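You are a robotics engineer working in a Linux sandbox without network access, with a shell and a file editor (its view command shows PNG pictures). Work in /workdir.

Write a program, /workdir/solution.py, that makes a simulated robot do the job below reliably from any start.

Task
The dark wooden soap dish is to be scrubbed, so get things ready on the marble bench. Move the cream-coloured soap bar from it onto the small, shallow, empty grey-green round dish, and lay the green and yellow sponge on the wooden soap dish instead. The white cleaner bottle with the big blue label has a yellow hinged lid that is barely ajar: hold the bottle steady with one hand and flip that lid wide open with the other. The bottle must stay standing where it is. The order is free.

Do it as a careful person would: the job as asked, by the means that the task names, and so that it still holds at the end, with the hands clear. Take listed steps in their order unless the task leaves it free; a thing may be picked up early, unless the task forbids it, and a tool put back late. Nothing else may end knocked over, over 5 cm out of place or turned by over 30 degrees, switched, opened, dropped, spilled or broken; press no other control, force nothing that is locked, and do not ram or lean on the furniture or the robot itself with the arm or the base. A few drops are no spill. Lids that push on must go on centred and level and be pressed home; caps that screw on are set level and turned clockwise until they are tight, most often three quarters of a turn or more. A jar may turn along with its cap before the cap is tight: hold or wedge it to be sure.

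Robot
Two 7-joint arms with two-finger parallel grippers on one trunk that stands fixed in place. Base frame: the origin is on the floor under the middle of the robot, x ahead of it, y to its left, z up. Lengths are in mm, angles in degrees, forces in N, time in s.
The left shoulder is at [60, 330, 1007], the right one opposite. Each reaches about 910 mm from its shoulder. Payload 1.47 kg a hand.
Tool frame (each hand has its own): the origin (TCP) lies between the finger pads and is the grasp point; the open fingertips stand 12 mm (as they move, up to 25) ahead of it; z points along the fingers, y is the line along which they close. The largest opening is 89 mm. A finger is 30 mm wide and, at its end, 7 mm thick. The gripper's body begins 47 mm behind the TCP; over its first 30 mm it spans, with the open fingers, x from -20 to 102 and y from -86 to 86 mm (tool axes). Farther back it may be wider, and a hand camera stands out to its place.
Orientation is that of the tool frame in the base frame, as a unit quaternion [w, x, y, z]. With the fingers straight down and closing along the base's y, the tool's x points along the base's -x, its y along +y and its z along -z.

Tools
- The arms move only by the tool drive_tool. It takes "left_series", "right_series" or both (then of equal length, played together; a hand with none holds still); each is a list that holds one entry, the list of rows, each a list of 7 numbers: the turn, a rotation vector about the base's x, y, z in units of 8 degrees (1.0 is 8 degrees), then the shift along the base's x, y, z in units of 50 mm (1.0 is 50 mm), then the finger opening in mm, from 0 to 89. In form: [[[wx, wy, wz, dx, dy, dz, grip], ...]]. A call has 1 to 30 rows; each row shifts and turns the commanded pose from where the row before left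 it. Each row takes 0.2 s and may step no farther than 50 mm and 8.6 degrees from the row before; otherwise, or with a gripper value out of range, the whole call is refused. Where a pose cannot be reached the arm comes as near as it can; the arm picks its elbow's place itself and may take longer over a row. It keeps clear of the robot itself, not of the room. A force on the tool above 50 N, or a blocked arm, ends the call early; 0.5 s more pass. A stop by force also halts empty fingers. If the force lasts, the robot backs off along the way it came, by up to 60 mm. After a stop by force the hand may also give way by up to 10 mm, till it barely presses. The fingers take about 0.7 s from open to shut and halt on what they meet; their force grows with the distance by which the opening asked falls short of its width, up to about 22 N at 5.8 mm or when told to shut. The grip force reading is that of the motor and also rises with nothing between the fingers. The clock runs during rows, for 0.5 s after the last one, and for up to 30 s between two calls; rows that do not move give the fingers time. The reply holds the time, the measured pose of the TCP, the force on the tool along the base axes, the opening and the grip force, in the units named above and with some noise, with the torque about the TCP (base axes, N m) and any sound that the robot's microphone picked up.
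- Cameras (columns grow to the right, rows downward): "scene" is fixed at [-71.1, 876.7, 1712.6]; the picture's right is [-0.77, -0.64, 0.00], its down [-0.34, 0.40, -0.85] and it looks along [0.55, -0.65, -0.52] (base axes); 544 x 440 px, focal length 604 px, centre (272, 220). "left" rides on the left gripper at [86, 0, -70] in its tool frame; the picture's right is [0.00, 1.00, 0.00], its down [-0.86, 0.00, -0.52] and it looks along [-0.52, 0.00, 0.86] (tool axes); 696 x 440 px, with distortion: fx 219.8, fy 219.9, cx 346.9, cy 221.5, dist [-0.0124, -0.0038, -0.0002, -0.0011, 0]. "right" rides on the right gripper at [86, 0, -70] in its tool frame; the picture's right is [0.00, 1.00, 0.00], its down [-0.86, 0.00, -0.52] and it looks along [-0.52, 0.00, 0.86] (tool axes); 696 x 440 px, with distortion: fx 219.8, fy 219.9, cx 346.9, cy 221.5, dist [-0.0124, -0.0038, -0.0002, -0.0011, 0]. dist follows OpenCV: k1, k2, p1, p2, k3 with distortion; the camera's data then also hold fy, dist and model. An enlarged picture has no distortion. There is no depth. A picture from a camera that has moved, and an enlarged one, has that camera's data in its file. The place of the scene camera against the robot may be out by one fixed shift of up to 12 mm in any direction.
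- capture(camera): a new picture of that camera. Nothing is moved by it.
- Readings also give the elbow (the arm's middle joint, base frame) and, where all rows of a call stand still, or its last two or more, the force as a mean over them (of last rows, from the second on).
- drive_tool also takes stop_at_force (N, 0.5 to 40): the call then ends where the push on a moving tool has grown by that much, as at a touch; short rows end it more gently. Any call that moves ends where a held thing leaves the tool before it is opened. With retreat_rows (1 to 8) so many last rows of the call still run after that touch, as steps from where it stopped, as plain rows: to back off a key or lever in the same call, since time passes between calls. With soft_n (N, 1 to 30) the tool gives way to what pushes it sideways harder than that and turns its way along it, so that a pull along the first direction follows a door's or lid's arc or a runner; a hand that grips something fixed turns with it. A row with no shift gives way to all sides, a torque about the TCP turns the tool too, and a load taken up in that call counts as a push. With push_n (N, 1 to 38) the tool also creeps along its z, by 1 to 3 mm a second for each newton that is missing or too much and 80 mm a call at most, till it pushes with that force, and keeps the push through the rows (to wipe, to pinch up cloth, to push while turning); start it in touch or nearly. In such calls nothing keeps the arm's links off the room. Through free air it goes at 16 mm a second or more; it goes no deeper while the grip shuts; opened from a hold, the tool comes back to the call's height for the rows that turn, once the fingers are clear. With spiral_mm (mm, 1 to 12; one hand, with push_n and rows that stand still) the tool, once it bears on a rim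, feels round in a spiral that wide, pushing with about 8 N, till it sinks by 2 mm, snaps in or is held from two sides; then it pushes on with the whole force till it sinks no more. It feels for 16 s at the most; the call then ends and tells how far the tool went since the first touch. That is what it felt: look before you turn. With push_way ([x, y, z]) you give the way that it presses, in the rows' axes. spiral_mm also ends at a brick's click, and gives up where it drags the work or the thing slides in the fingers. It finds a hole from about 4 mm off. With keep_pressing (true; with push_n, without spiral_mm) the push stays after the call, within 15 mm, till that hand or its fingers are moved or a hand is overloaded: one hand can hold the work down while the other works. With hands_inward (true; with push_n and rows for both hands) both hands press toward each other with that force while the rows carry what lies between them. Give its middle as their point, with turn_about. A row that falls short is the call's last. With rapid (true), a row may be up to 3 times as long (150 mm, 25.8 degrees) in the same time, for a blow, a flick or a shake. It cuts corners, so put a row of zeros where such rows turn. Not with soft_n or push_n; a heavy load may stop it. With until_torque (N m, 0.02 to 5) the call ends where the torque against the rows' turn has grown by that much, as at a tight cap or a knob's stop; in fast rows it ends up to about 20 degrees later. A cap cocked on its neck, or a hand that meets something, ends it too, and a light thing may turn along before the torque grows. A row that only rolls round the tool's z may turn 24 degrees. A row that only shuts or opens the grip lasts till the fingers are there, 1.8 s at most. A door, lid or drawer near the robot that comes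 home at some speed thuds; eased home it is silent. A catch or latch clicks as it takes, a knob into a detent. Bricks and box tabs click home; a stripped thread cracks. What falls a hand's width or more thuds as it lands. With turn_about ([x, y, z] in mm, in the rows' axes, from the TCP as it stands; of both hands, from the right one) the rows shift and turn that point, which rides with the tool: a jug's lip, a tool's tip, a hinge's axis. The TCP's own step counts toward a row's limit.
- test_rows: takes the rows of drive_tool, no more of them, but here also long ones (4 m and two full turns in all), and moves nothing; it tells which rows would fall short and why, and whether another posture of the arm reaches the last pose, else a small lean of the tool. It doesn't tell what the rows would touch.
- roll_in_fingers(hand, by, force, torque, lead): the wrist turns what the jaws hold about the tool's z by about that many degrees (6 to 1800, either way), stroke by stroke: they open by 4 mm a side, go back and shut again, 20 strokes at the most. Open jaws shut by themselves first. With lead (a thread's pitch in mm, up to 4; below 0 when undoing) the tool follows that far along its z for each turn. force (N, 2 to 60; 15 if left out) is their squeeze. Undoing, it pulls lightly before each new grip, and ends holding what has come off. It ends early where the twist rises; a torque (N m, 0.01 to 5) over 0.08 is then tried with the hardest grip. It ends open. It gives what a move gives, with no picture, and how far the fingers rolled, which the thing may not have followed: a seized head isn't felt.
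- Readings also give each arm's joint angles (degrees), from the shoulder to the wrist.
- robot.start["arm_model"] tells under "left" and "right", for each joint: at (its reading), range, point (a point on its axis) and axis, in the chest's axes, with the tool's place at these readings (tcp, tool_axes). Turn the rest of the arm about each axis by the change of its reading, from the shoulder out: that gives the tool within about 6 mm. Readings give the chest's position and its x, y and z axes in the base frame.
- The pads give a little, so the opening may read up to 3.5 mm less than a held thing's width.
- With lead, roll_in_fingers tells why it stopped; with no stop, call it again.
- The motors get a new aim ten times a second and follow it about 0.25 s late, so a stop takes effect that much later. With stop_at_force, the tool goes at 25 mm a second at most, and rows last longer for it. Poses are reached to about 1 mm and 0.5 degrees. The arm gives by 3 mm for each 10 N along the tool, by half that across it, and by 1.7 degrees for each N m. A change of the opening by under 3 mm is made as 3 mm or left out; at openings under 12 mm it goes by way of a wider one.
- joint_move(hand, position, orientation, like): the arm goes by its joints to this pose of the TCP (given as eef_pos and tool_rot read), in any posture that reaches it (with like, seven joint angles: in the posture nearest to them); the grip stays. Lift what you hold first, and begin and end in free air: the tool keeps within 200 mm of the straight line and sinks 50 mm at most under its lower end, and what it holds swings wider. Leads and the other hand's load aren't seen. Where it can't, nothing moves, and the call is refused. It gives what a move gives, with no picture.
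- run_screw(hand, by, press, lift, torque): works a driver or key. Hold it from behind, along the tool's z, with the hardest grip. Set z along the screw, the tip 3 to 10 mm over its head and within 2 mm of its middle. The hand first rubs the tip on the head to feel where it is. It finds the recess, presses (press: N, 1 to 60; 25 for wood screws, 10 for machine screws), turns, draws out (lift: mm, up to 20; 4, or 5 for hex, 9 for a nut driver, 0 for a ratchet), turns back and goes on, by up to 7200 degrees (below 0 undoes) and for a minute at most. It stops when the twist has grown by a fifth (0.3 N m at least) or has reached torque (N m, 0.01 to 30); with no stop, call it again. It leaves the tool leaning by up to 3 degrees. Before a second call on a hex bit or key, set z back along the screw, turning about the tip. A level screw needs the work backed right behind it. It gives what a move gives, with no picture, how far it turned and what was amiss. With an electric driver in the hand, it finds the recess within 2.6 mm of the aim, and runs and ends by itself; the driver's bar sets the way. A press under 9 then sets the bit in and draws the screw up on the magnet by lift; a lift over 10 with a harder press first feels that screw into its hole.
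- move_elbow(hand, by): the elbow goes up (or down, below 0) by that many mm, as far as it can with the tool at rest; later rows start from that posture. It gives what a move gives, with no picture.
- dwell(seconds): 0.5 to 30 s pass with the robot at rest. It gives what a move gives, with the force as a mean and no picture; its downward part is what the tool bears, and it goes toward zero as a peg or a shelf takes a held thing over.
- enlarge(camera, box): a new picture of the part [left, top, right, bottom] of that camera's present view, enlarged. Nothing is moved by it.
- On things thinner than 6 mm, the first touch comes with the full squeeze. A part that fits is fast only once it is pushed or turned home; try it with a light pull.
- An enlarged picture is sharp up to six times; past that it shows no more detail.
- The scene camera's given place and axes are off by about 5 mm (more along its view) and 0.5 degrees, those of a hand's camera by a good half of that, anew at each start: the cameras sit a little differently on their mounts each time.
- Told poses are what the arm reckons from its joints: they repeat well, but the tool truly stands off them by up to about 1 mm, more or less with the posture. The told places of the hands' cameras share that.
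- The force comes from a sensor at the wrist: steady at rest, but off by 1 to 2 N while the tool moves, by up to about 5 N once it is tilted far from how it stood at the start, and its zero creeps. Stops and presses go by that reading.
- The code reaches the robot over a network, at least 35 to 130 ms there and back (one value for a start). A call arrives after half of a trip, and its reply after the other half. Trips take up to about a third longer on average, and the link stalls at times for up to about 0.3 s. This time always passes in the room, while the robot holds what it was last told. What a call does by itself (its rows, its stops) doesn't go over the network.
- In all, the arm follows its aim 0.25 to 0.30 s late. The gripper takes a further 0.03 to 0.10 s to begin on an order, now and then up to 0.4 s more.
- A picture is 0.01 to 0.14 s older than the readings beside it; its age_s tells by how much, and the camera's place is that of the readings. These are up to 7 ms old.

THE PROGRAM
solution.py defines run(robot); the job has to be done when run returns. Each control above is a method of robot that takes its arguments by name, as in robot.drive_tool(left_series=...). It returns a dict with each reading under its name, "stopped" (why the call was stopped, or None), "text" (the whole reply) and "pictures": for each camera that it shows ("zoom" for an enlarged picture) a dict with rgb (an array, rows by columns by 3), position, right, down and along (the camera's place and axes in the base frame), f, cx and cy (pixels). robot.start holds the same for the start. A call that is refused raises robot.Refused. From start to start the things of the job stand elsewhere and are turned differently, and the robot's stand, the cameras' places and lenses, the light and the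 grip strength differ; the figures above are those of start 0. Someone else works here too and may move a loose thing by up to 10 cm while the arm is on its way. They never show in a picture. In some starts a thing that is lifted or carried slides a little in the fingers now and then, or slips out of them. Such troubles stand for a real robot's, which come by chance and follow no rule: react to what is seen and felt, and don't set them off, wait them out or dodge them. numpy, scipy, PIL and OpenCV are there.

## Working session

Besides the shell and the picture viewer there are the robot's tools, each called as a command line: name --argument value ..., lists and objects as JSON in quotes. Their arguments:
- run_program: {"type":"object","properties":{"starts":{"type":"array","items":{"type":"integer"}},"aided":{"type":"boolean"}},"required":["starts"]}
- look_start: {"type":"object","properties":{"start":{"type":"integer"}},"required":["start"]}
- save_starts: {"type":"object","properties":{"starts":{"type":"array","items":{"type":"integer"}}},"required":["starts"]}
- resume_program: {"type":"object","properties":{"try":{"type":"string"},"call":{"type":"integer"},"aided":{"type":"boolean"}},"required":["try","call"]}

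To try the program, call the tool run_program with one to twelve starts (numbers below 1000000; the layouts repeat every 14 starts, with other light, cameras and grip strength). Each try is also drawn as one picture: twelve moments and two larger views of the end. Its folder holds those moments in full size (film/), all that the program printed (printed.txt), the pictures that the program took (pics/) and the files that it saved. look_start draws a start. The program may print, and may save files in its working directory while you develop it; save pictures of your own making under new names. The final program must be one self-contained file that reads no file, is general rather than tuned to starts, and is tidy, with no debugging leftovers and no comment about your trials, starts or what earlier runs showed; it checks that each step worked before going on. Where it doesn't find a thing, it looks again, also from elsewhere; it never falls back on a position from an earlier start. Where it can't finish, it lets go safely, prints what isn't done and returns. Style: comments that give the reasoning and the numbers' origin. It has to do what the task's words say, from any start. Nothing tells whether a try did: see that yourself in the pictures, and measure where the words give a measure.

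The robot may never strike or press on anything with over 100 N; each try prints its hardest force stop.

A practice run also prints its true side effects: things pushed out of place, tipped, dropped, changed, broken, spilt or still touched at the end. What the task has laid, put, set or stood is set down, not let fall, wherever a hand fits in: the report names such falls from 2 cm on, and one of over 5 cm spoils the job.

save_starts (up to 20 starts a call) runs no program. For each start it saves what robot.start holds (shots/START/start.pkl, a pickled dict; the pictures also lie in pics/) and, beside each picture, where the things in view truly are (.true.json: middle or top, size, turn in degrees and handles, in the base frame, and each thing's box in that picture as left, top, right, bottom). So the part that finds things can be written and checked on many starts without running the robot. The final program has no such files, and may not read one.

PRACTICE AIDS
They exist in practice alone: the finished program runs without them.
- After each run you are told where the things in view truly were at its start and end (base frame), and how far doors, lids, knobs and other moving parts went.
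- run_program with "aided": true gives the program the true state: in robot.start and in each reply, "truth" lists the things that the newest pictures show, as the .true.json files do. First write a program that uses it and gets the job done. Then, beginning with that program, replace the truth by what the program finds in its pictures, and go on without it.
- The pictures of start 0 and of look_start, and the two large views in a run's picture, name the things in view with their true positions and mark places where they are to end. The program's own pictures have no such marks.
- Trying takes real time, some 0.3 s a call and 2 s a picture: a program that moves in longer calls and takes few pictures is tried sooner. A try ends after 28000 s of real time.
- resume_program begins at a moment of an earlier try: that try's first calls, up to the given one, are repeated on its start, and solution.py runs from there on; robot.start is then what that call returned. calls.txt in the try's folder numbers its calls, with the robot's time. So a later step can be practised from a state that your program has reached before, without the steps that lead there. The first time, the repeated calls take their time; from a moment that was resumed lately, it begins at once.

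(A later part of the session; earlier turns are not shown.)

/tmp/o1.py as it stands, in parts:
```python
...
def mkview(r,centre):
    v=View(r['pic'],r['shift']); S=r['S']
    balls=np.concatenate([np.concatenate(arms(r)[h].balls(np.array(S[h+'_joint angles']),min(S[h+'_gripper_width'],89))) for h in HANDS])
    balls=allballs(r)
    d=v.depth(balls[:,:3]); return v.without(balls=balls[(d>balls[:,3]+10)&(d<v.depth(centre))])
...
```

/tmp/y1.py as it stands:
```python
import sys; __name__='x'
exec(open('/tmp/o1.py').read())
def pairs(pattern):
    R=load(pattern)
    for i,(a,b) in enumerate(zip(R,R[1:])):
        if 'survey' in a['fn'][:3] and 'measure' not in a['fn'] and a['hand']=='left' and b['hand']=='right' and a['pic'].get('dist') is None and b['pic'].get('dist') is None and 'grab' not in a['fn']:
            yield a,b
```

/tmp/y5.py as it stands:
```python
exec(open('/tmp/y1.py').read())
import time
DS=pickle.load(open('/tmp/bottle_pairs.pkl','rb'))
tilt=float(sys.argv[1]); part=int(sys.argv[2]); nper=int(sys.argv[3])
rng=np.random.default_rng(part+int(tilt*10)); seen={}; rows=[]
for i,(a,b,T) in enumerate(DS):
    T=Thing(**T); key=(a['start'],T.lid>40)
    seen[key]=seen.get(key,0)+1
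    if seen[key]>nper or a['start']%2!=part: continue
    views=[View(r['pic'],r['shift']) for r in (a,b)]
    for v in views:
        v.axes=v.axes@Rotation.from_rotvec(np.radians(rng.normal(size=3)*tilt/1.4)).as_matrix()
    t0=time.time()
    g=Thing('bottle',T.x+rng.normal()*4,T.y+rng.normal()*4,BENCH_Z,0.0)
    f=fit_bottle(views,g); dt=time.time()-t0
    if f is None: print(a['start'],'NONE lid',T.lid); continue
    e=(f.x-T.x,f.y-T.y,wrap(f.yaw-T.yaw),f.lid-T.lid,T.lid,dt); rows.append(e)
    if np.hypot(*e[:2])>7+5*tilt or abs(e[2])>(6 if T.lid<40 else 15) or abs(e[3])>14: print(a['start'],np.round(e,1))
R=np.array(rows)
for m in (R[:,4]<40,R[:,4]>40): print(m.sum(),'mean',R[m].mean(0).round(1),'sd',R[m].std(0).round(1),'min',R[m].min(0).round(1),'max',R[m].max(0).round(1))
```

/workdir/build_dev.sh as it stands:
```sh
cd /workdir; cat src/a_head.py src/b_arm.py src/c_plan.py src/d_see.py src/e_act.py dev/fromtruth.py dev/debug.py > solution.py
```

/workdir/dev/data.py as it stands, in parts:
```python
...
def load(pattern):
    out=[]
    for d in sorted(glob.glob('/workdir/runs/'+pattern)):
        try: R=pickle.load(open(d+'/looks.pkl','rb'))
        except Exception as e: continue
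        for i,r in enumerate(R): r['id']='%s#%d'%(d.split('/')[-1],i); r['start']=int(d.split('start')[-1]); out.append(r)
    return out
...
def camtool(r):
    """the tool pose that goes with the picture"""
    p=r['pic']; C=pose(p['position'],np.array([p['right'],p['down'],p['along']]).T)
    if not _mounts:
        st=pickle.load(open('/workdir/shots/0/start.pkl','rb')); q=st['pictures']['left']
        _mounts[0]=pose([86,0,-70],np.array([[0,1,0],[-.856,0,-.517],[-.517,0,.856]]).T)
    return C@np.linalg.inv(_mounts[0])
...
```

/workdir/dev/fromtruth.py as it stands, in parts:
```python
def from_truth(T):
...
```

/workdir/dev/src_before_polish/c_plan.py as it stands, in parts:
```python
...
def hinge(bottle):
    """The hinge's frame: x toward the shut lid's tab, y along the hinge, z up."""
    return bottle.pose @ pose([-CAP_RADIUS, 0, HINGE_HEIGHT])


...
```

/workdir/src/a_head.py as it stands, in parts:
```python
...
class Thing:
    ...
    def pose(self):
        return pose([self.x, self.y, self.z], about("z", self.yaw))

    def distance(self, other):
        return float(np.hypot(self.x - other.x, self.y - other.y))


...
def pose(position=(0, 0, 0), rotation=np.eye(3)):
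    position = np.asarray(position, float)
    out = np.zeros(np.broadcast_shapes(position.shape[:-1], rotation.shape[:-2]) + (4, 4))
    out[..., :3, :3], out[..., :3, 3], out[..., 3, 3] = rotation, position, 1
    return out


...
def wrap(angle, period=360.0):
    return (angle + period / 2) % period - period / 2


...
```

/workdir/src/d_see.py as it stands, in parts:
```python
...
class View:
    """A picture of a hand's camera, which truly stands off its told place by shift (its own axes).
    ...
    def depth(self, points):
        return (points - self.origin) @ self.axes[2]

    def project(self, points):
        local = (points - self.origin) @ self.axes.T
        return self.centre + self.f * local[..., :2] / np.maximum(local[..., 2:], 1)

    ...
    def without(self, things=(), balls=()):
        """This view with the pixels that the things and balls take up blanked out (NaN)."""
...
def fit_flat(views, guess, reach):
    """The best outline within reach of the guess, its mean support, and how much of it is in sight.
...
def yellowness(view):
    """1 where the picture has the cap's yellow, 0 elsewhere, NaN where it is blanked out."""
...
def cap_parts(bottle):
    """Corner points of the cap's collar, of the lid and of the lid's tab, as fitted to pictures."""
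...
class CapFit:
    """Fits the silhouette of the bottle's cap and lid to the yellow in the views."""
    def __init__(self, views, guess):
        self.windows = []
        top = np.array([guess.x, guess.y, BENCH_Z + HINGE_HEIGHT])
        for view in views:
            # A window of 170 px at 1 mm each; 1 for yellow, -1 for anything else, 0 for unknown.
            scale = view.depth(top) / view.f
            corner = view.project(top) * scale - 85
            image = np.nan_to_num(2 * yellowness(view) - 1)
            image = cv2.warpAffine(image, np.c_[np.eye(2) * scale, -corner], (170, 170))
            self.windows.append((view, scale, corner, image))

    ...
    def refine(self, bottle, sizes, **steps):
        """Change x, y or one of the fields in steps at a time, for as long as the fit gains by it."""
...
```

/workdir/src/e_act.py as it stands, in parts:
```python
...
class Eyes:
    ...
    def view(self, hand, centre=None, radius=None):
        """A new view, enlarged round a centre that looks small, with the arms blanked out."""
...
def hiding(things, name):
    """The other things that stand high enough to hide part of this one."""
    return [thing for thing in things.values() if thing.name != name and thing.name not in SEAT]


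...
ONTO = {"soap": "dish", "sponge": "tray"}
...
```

```bash
cd /workdir && grep "hold " runs/033_start75/log.txt runs/033_start76/log.txt; cat dev/data.py; cat > /tmp/h1.py <<'E'
exec(open('/tmp/y1.py').read())
import glob
ims=[]
for st in (75,76):
    R=pickle.load(open('/workdir/runs/033_start%d/looks.pkl'%st,'rb'))
    rs=[r for r in R if 'hold_bottle' in r['fn'] or ('check' in r['fn'] and r['things'] and 'measure' in r['fn'] and 'deliver' not in r['fn'])][:4]
    row=[]
    for r in rs:
        T=from_truth(r['T'])['bottle']; v=View(r['pic'],r['shift']); im=r['pic']['rgb'].copy()
        if r['pic'].get('dist') is not None: pass
        for pts in cap_parts(T): cv2.polylines(im,[cv2.convexHull(v.project(pts).astype(np.int32))],True,(255,0,0),1)
        print(st,r['hand'],r['fn'],im.shape,v.origin,v.depth(hinge(T)[:3,3]),r['shift'])
        row.append(cv2.resize(im,(int(im.shape[1]*380/im.shape[0]),380)))
    row=np.hstack(row); ims.append(np.pad(row,((0,0),(0,2200-row.shape[1]),(0,0))))
cv2.imwrite('/tmp/h1.png',np.vstack(ims)[...,::-1])
E
python /tmp/h1.py
```

```text
runs/033_start75/log.txt:  166 hold right 5.2 az 90 pitch -0 cam [-0. -0.  1.] [ -0. -12. 125.] flip az -60 pitch -0 cam [-0.8 -0.4 -0.4]
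runs/033_start76/log.txt:  105 hold left 2.7 az 90 pitch -0 cam [-0. -0.  1.] [ -0. -12.  90.] flip az -135 pitch 23 cam [-0.6  0.8 -0.3]
import glob,pickle
def load(pattern):
    out=[]
    for d in sorted(glob.glob('/workdir/runs/'+pattern)):
        try: R=pickle.load(open(d+'/looks.pkl','rb'))
        except Exception as e: continue
        for i,r in enumerate(R): r['id']='%s#%d'%(d.split('/')[-1],i); r['start']=int(d.split('start')[-1]); out.append(r)
    return out
def toolpose(r,hand):
    w,x,y,z=r['S'][hand+'_tool_rot']; return pose(r['S'][hand+'_eef_pos'],Rotation.from_quat([x,y,z,w]).as_matrix())
_mounts={}
def camtool(r):
    """the tool pose that goes with the picture"""
    p=r['pic']; C=pose(p['position'],np.array([p['right'],p['down'],p['along']]).T)
    if not _mounts:
        st=pickle.load(open('/workdir/shots/0/start.pkl','rb')); q=st['pictures']['left']
        _mounts[0]=pose([86,0,-70],np.array([[0,1,0],[-.856,0,-.517],[-.517,0,.856]]).T)
    return C@np.linalg.inv(_mounts[0])
_arms={}
def arms(r):
    if not _arms:
        st=pickle.load(open('/workdir/shots/0/start.pkl','rb')); _arms.update({h:Arm(st,h) for h in HANDS})
    return _arms
def allballs(r):
    h=r['hand']; o=OTHER[h]; w=min(r['S'][h+'_gripper_width'],89)
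    own=placed(camtool(r),np.concatenate([finger_balls(w),hand_balls(w)[:14]]))
    return np.concatenate([own,*arms(r)[o].balls(np.array(r['S'][o+'_joint angles']),min(r['S'][o+'_gripper_width'],89))])
def draw(v,im,t,col,zs=None):
    p,_=outline(t.name)
    for z in zs or LOOKS[t.name].shows:
        uv=v.project(carried(t.pose,p+[0,0,z]))
        cv2.polylines(im,[np.round(uv*16).astype(np.int32)],True,col,1,cv2.LINE_AA,4)
def shown(v,hid=None):
    im=(255*((np.exp(v.tints@np.linalg.inv(np.array([[1/3,1/3,1/3],[-1,1,0],[0,1,-1]]).T))-8).clip(0,255)/255)**.7).astype('uint8')
    if hid is not None: im[hid]=im[hid]*[.7,.7,1]+[0,0,0]
    return im
75 left ['view', 'measure', 'check', 'hold_bottle', 'open_lid'] (441, 696, 3) [ 493.1  432.3 1336.2] 343.51860920910764 [ 4.8 -1.2  4.5]
75 right ['view', 'measure', 'check', 'hold_bottle', 'open_lid'] (441, 696, 3) [ 625.4 -267.5 1051.9] 173.3327138811307 [-1.6  1.1 -2.1]
75 left ['view', 'measure', 'check', 'hold_bottle', 'open_lid'] (441, 696, 3) [ 493.   432.5 1336.3] 343.614418571328 [ 4.8 -1.2  4.5]
75 right ['view', 'measure', 'check', 'hold_bottle', 'open_lid'] (440, 696, 3) [ 639.1 -203.7 1051.5] 118.0001189137186 [-1.6  1.1 -2.1]Traceback (most recent call last):
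  File "/tmp/h1.py", line 14, in <module>
    row=np.hstack(row); ims.append(np.pad(row,((0,0),(0,2200-row.shape[1]),(0,0))))
                                   ~~~~~~^^^^^^^^^^^^^^^^^^^^^^^^^^^^^^^^^^^^^^^^^
    pad_width = _as_pairs(pad_width, array.ndim, as_index=True)
    raise ValueError("index can't contain negative values")
ValueError: index can't contain negative values
```

View /tmp/h1.png

```text
The path /tmp/h1.png does not exist. Please provide a valid path.
```

```bash
cd /workdir && sed -i 's/2200-row/2420-row/' /tmp/h1.py && python /tmp/h1.py
```

```text
75 left ['view', 'measure', 'check', 'hold_bottle', 'open_lid'] (441, 696, 3) [ 493.1  432.3 1336.2] 343.51860920910764 [ 4.8 -1.2  4.5]
75 right ['view', 'measure', 'check', 'hold_bottle', 'open_lid'] (441, 696, 3) [ 625.4 -267.5 1051.9] 173.3327138811307 [-1.6  1.1 -2.1]
75 left ['view', 'measure', 'check', 'hold_bottle', 'open_lid'] (441, 696, 3) [ 493.   432.5 1336.3] 343.614418571328 [ 4.8 -1.2  4.5]
75 right ['view', 'measure', 'check', 'hold_bottle', 'open_lid'] (440, 696, 3) [ 639.1 -203.7 1051.5] 118.0001189137186 [-1.6  1.1 -2.1]
76 left ['view', 'measure', 'check', 'hold_bottle', 'open_lid'] (441, 696, 3) [ 653.3  345.5 1017.5] 154.9184092396172 [-1.4  0.5 -1.8]
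76 right ['view', 'measure', 'check', 'hold_bottle', 'open_lid'] (441, 696, 3) [ 493.8 -436.6 1337. ] 355.2373785845335 [-0.6 -0.8  4.3]
76 left ['view', 'measure', 'check', 'hold_bottle', 'open_lid'] (440, 696, 3) [ 667.2  297.5 1015.4] 111.32573480274294 [-1.4  0.5 -1.8]
76 right ['view', 'measure', 'check', 'hold_bottle', 'open_lid'] (441, 696, 3) [ 493.8 -436.6 1337. ] 355.2167447712927 [-0.6 -0.8  4.3]
```

View /tmp/h1.png

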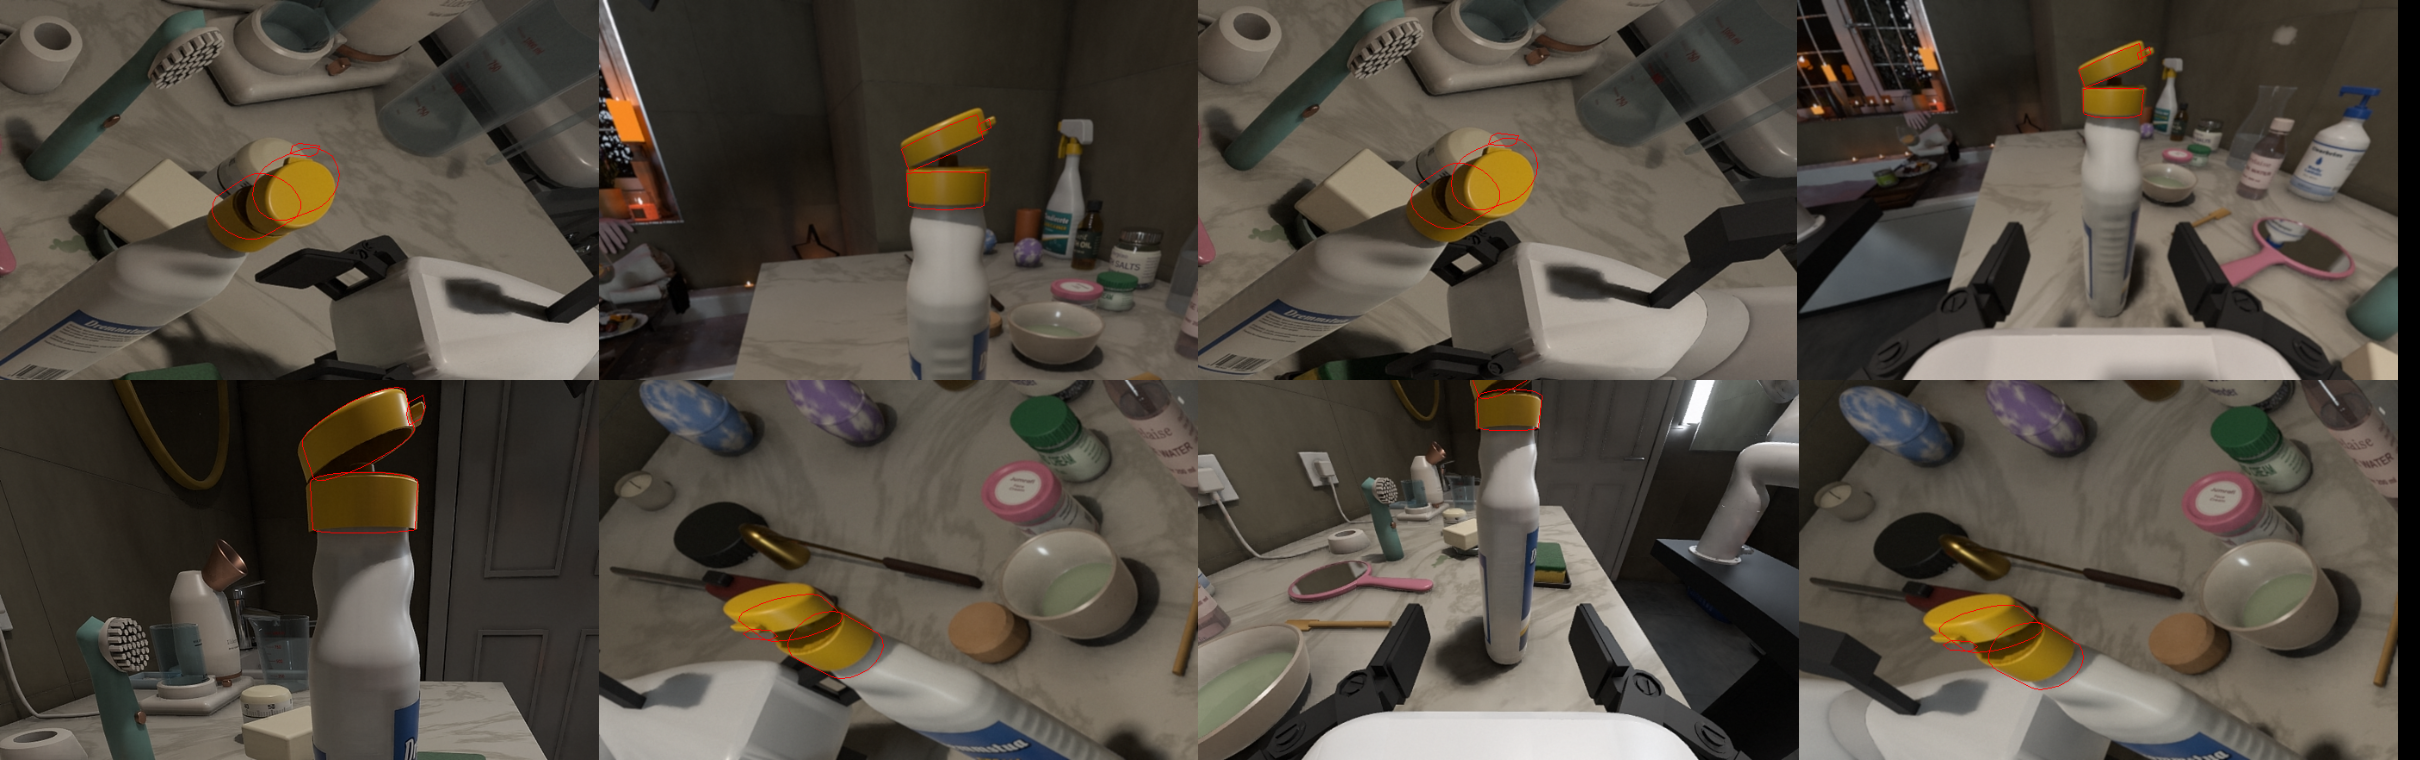

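```bash
cd /workdir && ls runs | sed 's/_start.*//' | uniq -c | tail -20; cat > /tmp/h2.py <<'E'
exec(open('/tmp/y1.py').read())
rows=[]
for d in sorted(glob.glob('/workdir/runs/02[0-9]_*')+glob.glob('/workdir/runs/03*')):
    try: R=pickle.load(open(d+'/looks.pkl','rb'))
    except Exception: continue
    rs=[r for r in R if 'hold_bottle' in r['fn']]
    for k,(a,b) in enumerate(zip(rs[::2],rs[1::2])):
        T=from_truth(a['T'])['bottle']; known=Thing(**a['things']['bottle'])
        if abs(wrap(known.yaw-T.yaw))>10: continue
        rows.append((d.split('/')[-1],k,a,b,T.__dict__,known.__dict__))
pickle.dump(rows,open('/tmp/holdpairs.pkl','wb')); print(len(rows))
E
python /tmp/h2.py; cat > /tmp/h3.py <<'E'
exec(open('/tmp/y1.py').read())
rows=pickle.load(open('/tmp/holdpairs.pkl','rb'))
out={}
for id,k,a,b,T,known in rows:
    T,known=Thing(**T),Thing(**known); top=hinge(known)[:3,3]
    views=[mkview(r,top) for r in (a,b)]; depth=np.array([v.depth(top) for v in views]); near=depth.argmin()
    tool=camtool((a,b)[near]); line=tool[:2,1]/np.linalg.norm(tool[:2,1]); fw=np.array([line[1],-line[0]])*np.sign(tool[:2,2]@[line[1],-line[0]])
    res={'known':known}
    for name,w in (('equal',[1,1]),('1/d',depth.min()/depth),('1/d2',(depth.min()/depth)**2),('near',np.eye(2)[near])):
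        cap=CapFit(views,known); cap.windows=[(v,s,c,im*x) for (v,s,c,im),x in zip(cap.windows,w)]
        res[name]=cap.refine(known,(8,4,2,1,.4),lid=3)
    for n,f in res.items():
        e=np.array([f.x-T.x,f.y-T.y]); out.setdefault(n,[]).append((e@line,e@fw,k%2,tool[2,0]))
for n,E in out.items():
    E=np.array(E)
    for m in (E[:,3]>0,E[:,3]<0): print(n,m.sum(),'mean',E[m,:2].mean(0),'sd',E[m,:2].std(0),'max',np.abs(E[m,:2]).max(0))
E
python /tmp/h3.py
```

```text
      1 014
     12 015
      1 016
     12 017
     12 018
      1 019
      4 020
      1 021
      1 022
     12 023
     12 024
      1 025
      1 026
      1 027
      2 028
      1 029
      8 030
      1 031
     10 032
      7 033
14
known 4 mean [-3.8 -1.9] sd [3.7 4.8] max [8.9 9.7]
known 10 mean [ 0.7 -1.3] sd [2.  2.8] max [5.3 5.8]
equal 4 mean [-7.2 -3.8] sd [1.4 6.4] max [ 8.9 10.7]
equal 10 mean [ 0.4 -3.1] sd [2.5 2.5] max [5.3 5.9]
1/d 4 mean [-3.  -1.9] sd [1.9 3.3] max [6.2 7.1]
1/d 10 mean [ 0.1 -2.3] sd [1.3 1.8] max [2.2 5.7]
1/d2 4 mean [-0.5 -0.7] sd [0.3 1.6] max [0.7 2.3]
1/d2 10 mean [ 0.2 -2.5] sd [0.8 1.7] max [1.3 5.7]
near 4 mean [-0.4 -0.9] sd [0.4 2.2] max [0.8 4.2]
near 10 mean [ 0.8 -4.5] sd [1.3 7.2] max [ 4.1 25.3]
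```

```bash
cd /workdir && python - <<'E'
p='src/d_see.py'; s=open(p).read()
def rep(a,b):
    global s
    assert s.count(a)==1,(a,s.count(a)); s=s.replace(a,b)
rep('''            image = np.nan_to_num(2 * yellowness(view) - 1)
''','''            # A camera's tilt errs in step with the distance, so nearer views weigh more.
            weight = (min(each.depth(top) for each in views) / view.depth(top)) ** 2
            image = weight * np.nan_to_num(2 * yellowness(view) - 1)
''')
open(p,'w').write(s)
E
export OMP_NUM_THREADS=1 OPENBLAS_NUM_THREADS=1; for t in 0 0.7; do echo tilt $t; (timeout 280 python /tmp/y5.py $t 0 4 > /tmp/y5a.txt 2>&1 &  timeout 280 python /tmp/y5.py $t 1 4 > /tmp/y5b.txt 2>&1; wait); cat /tmp/y5a.txt /tmp/y5b.txt; done; grep -h "  dish " runs/02[34]*/log.txt runs/03[0-3]*/log.txt | awk '{print $(NF-3), $(NF-2)}' | awk '$2>0.25{print $1}' | sort -n | uniq -c | head -30 | tr '\n' ';'; ls runs/*/looks.pkl | wc -l; df -h /workdir | tail -1
```

```text
tilt 0
100 mean [-0.4 -0.1  0.1  0.  20.   1.2] sd [1.  1.3 1.4 0.  0.  0.1] min [-2.4 -2.8 -4.   0.  20.   1. ] max [ 2.9  2.4  2.   0.  20.   1.5]
14 mean [ -0.1   0.4   0.3  -1.2 149.4   0.9] sd [1.3 1.3 0.6 2.  1.3 0. ] min [ -2.2  -1.8  -1.   -5.  145.2   0.9] max [  2.9   2.1   1.    0.  150.    1. ]
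112 mean [ 0.3  0.2 -0.3  0.  20.   1.2] sd [1.2 1.1 1.  0.  0.  0.1] min [-3.  -2.2 -2.   0.  20.   1. ] max [ 2.8  2.8  1.   0.  20.   1.5]
22 mean [  0.7   0.4   0.1  -1.  149.9   1. ] sd [0.6 1.1 0.8 2.  0.5 0.1] min [ -0.4  -1.5  -1.   -5.  147.4   0.8] max [  2.6   2.9   1.4   0.1 150.    1.1]
tilt 0.7
1028 [-10.6   0.8   3.    0.   20.    1.7]
3034 [  9.   -5.4   0.   -5.  150.    1.2]
9052 [ -0.2  10.8  -4.    0.  150.    1.2]
72 [-5.2  9.4  0.   0.  20.   1.4]
100 mean [-1.4  0.2  0.2  0.4 20.   1.4] sd [3.  3.3 1.9 1.3 0.  0.1] min [-10.6  -8.3  -5.    0.   20.    1.1] max [ 5.8  9.4  4.   5.  20.   1.7]
14 mean [  0.3   1.5  -0.4  -1.2 149.4   1. ] sd [3.1 4.8 1.8 2.1 1.3 0.1] min [ -3.5  -8.   -4.   -5.2 145.2   0.9] max [  9.   10.8   3.    0.5 150.    1.2]
61 [-8.2 -6.6 -1.   0.  20.   1.8]
71 [-10.5   4.6   1.    0.   20.    1.6]
112 mean [-0.3  0.3 -0.5  0.2 20.   1.4] sd [3.7 3.7 1.3 1.8 0.  0.1] min [-10.5  -9.4  -5.   -5.   20.    1.1] max [ 8.8  8.5  3.   5.  20.   1.9]
22 mean [  1.3  -0.4   0.7  -0.8 149.9   1.1] sd [2.9 3.3 1.5 1.8 0.5 0.1] min [ -3.3  -9.2  -1.4  -5.  147.4   0.9] max [  6.6   5.9   3.4   0.1 150.    1.4]
      1 0.07;      2 0.11;      2 0.14;      1 0.17;      1 0.21;      2 0.22;      1 0.25;      1 0.28;      2 0.29;      1 0.31;      2 0.33;      1 0.34;      1 0.37;      1 0.38;      1 0.41;      1 0.42;      1 0.43;      1 0.47;      3 0.48;      2 0.53;      2 0.54;      2 0.55;      2 0.56;      3 0.57;      1 0.58;      1 0.59;      5 0.6;      6 0.61;      2 0.63;      3 0.64;93
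/dev/vda        252G  8.9G   73G  11% /
```

```bash
cd /workdir && cat > /tmp/k1.py <<'E'
exec(open('/tmp/y1.py').read())
rows=[]
for d in sorted(glob.glob('/workdir/runs/0*')):
    try: R=pickle.load(open(d+'/looks.pkl','rb'))
    except Exception: continue
    rs=[r for r in R if 'check_dish' in r['fn'] or 'carry' in r['fn'] and 'measure' in r['fn']]
    if len(rs)%2: print('odd',d); continue
    for k,(a,b) in enumerate(zip(rs[::2],rs[1::2])):
        if a['hand']==b['hand']: print('same',d); break
        rows.append((d.split('/')[-1],k,a,b))
pickle.dump(rows,open('/tmp/dishpairs.pkl','wb')); print(len(rows)); 
import collections; print(collections.Counter(r[0][:3] for r in rows)); print(rows[-1][2]['fn'],rows[-1][2]['things'])
E
python /tmp/k1.py; ls runs/*/looks.pkl | sed 's/_start.*//' | uniq -c
```

```text
      1 runs/012
      7 runs/013
      1 runs/014
     12 runs/015
      1 runs/016
     12 runs/017
     12 runs/018
      4 runs/020
      1 runs/021
      1 runs/022
     12 runs/023
     12 runs/024
     10 runs/032
      7 runs/033Traceback (most recent call last):
  File "/tmp/k1.py", line 6, in <module>
    rs=[r for r in R if 'check_dish' in r['fn'] or 'carry' in r['fn'] and 'measure' in r['fn']]
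                                        ~^^^^^^
KeyError: 'fn'
```

```bash
cd /workdir && cat > /tmp/k1.py <<'E'
exec(open('/tmp/y1.py').read())
rows=[];holds=[]
for d in sorted(glob.glob('/workdir/runs/0*')):
    try: R=pickle.load(open(d+'/looks.pkl','rb'))
    except Exception: continue
    if 'fn' not in R[0]: continue
    print(d[-14:],set(tuple(r['fn'][:4]) for r in R)) if d.endswith('24_start39') or d.endswith('023_start14') else 0
    rs=[r for r in R if 'check_dish' in r['fn'] or 'carry' in r['fn'] and 'set_down' not in r['fn'] and 'came_along' not in r['fn']]
    if len(rs)%2: print('odd',d); continue
    for k,(a,b) in enumerate(zip(rs[::2],rs[1::2])):
        if a['hand']==b['hand']: print('same',d); break
        rows.append((d.split('/')[-1],k,a,b))
pickle.dump(rows,open('/tmp/dishpairs.pkl','wb')); print(len(rows)); 
import collections; print(collections.Counter(r[0][:3] for r in rows)); print(rows[-1][2]['fn'],rows[-1][2]['things'])
E
python /tmp/k1.py; python - <<'E'
import pickle
D=pickle.load(open('/tmp/dishlooks.pkl','rb')); print(len(D),type(D[0]),[type(x) for x in D[0]] if isinstance(D[0],(list,tuple)) else D[0].keys())
E
```

```text
306
Counter({'024': 61, '032': 56, '017': 48, '023': 46, '018': 42, '033': 31, '020': 14, '016': 4, '021': 2, '022': 2})
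['view', 'close_ups', 'measure', 'check_dish', 'carry'] {'bottle': {'name': 'bottle', 'x': np.float64(568.4), 'y': np.float64(110.4), 'z': 840.0, 'yaw': np.float64(262.0), 'lid': np.float64(25.0)}, 'sponge': {'name': 'sponge', 'x': np.float64(631.6996124280671), 'y': np.float64(-199.4913377855411), 'z': np.float64(869.7115760486442), 'yaw': np.float64(89.51375770641685), 'lid': 0.0}, 'soap': {'name': 'soap', 'x': np.float64(764.5), 'y': np.float64(-222.5), 'z': 860.0, 'yaw': np.float64(62.25), 'lid': 0.0}, 'dish': {'name': 'dish', 'x': np.float64(763.0), 'y': np.float64(-221.0), 'z': 840.0, 'yaw': np.float64(0.0), 'lid': 0.0}, 'tray': {'name': 'tray', 'x': np.float64(632.0), 'y': np.float64(-200.0), 'z': 840.0, 'yaw': np.float64(-90.5), 'lid': 0.0}}
104 <class 'dict'> dict_keys(['hand', 'fn', 'pic', 'T', 'things', 'shift', 'S', 'id', 'start'])
```

```bash
cd /workdir && cat > /tmp/k2.py <<'E'
exec(open('/tmp/y1.py').read())
rows=pickle.load(open('/tmp/dishpairs.pkl','rb')); out=[]; rng=np.random.default_rng(0)
for id,k,a,b in rows:
    things={n:Thing(**t) for n,t in a['things'].items()}; T=from_truth(a['T'])
    load=max((n for n in ('soap','sponge') if n in things),key=lambda n:things[n].z); name=ONTO[load]
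    if name not in things or things[load].z<865 or things[name].distance(T[name])>6.5 or id[:3] in('032',): continue
    for off in (0,25,50):
        ang=rng.uniform(0,7); dish=replace(things[name],x=things[name].x+off*np.cos(ang),y=things[name].y+off*np.sin(ang))
        views=[mkview(r,dish.pose[:3,3]).without(hiding(things,name)) for r in (a,b)]
        j=fit_flat(views,dish,0)[1:]; s=[fit_flat([v],dish,0)[1:] for v in views]
        out.append((id,k,name,off,*j,*s[0],*s[1]))
pickle.dump(out,open('/tmp/k2.pkl','wb'))
E
python /tmp/k2.py; python - <<'E'
import pickle,numpy as np
O=pickle.load(open('/tmp/k2.pkl','rb'))
for o in O:
    if o[3]==0 and o[5]>0.2 and o[4]<0.58: print(o[:4],np.round(o[4:],2))
A=np.array([o[3:] for o in O])
for off in (0,25,50):
    a=A[A[:,0]==off]; j=(a[:,2]>0.25)&(a[:,1]<0.48)
    w=(a[:,3]*a[:,4]+a[:,5]*a[:,6])/np.maximum(a[:,4]+a[:,6],1e-6); sg=a[:,4]+a[:,6]
    print(off,len(a),'joint alarms',j.sum(),'sep',[(t,s,int(((sg>s)&(w<t)).sum())) for t in (.48,.52,.56) for s in (.25,.4)],'joint',[(t,s,int(((a[:,2]>s)&(a[:,1]<t)).sum())) for t in (.4,.48) for s in (.25,.4)])
E
```

```text
('017_start18', 1, 'dish', 0) [0.57 0.54 0.57 0.54 0.   0.  ]
('017_start23', 1, 'dish', 0) [0.57 0.54 0.57 0.54 0.   0.  ]
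('018_start6043', 1, 'dish', 0) [0.58 0.46 0.58 0.46 0.   0.  ]
('018_start7046', 1, 'dish', 0) [0.54 0.5  0.54 0.5  0.61 0.12]
('020_start27', 1, 'dish', 0) [0.57 0.58 0.57 0.58 0.   0.  ]
('023_start58', 1, 'dish', 0) [0.56 0.58 0.56 0.58 0.   0.  ]
('023_start59', 1, 'dish', 0) [0.55 0.33 0.55 0.33 0.   0.  ]
('023_start63', 1, 'dish', 0) [0.57 0.46 0.57 0.46 0.46 0.08]
('023_start65', 0, 'dish', 0) [0.56 0.54 0.52 0.54 0.45 0.04]
('023_start65', 1, 'dish', 0) [0.54 0.58 0.54 0.58 0.   0.  ]
('023_start67', 1, 'dish', 0) [0.5  0.25 0.85 0.12 0.   0.  ]
('033_start75', 0, 'dish', 0) [0.5  0.25 0.5  0.25 0.   0.  ]
('033_start75', 1, 'dish', 0) [0.58 0.75 0.42 0.29 0.96 0.42]
('033_start86', 1, 'dish', 0) [0.57 0.5  0.57 0.5  0.   0.  ]
('033_start88', 1, 'dish', 0) [0.57 0.58 0.57 0.58 0.   0.  ]
0 225 joint alarms 0 sep [(0.48, 0.25, 0), (0.48, 0.4, 0), (0.52, 0.25, 1), (0.52, 0.4, 1), (0.56, 0.25, 5), (0.56, 0.4, 4)] joint [(0.4, 0.25, 0), (0.4, 0.4, 0), (0.48, 0.25, 0), (0.48, 0.4, 0)]
25 225 joint alarms 130 sep [(0.48, 0.25, 130), (0.48, 0.4, 111), (0.52, 0.25, 139), (0.52, 0.4, 120), (0.56, 0.25, 149), (0.56, 0.4, 127)] joint [(0.4, 0.25, 95), (0.4, 0.4, 85), (0.48, 0.25, 130), (0.48, 0.4, 113)]
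50 225 joint alarms 169 sep [(0.48, 0.25, 167), (0.48, 0.4, 150), (0.52, 0.25, 173), (0.52, 0.4, 156), (0.56, 0.25, 173), (0.56, 0.4, 156)] joint [(0.4, 0.25, 157), (0.4, 0.4, 142), (0.48, 0.25, 169), (0.48, 0.4, 152)]
```

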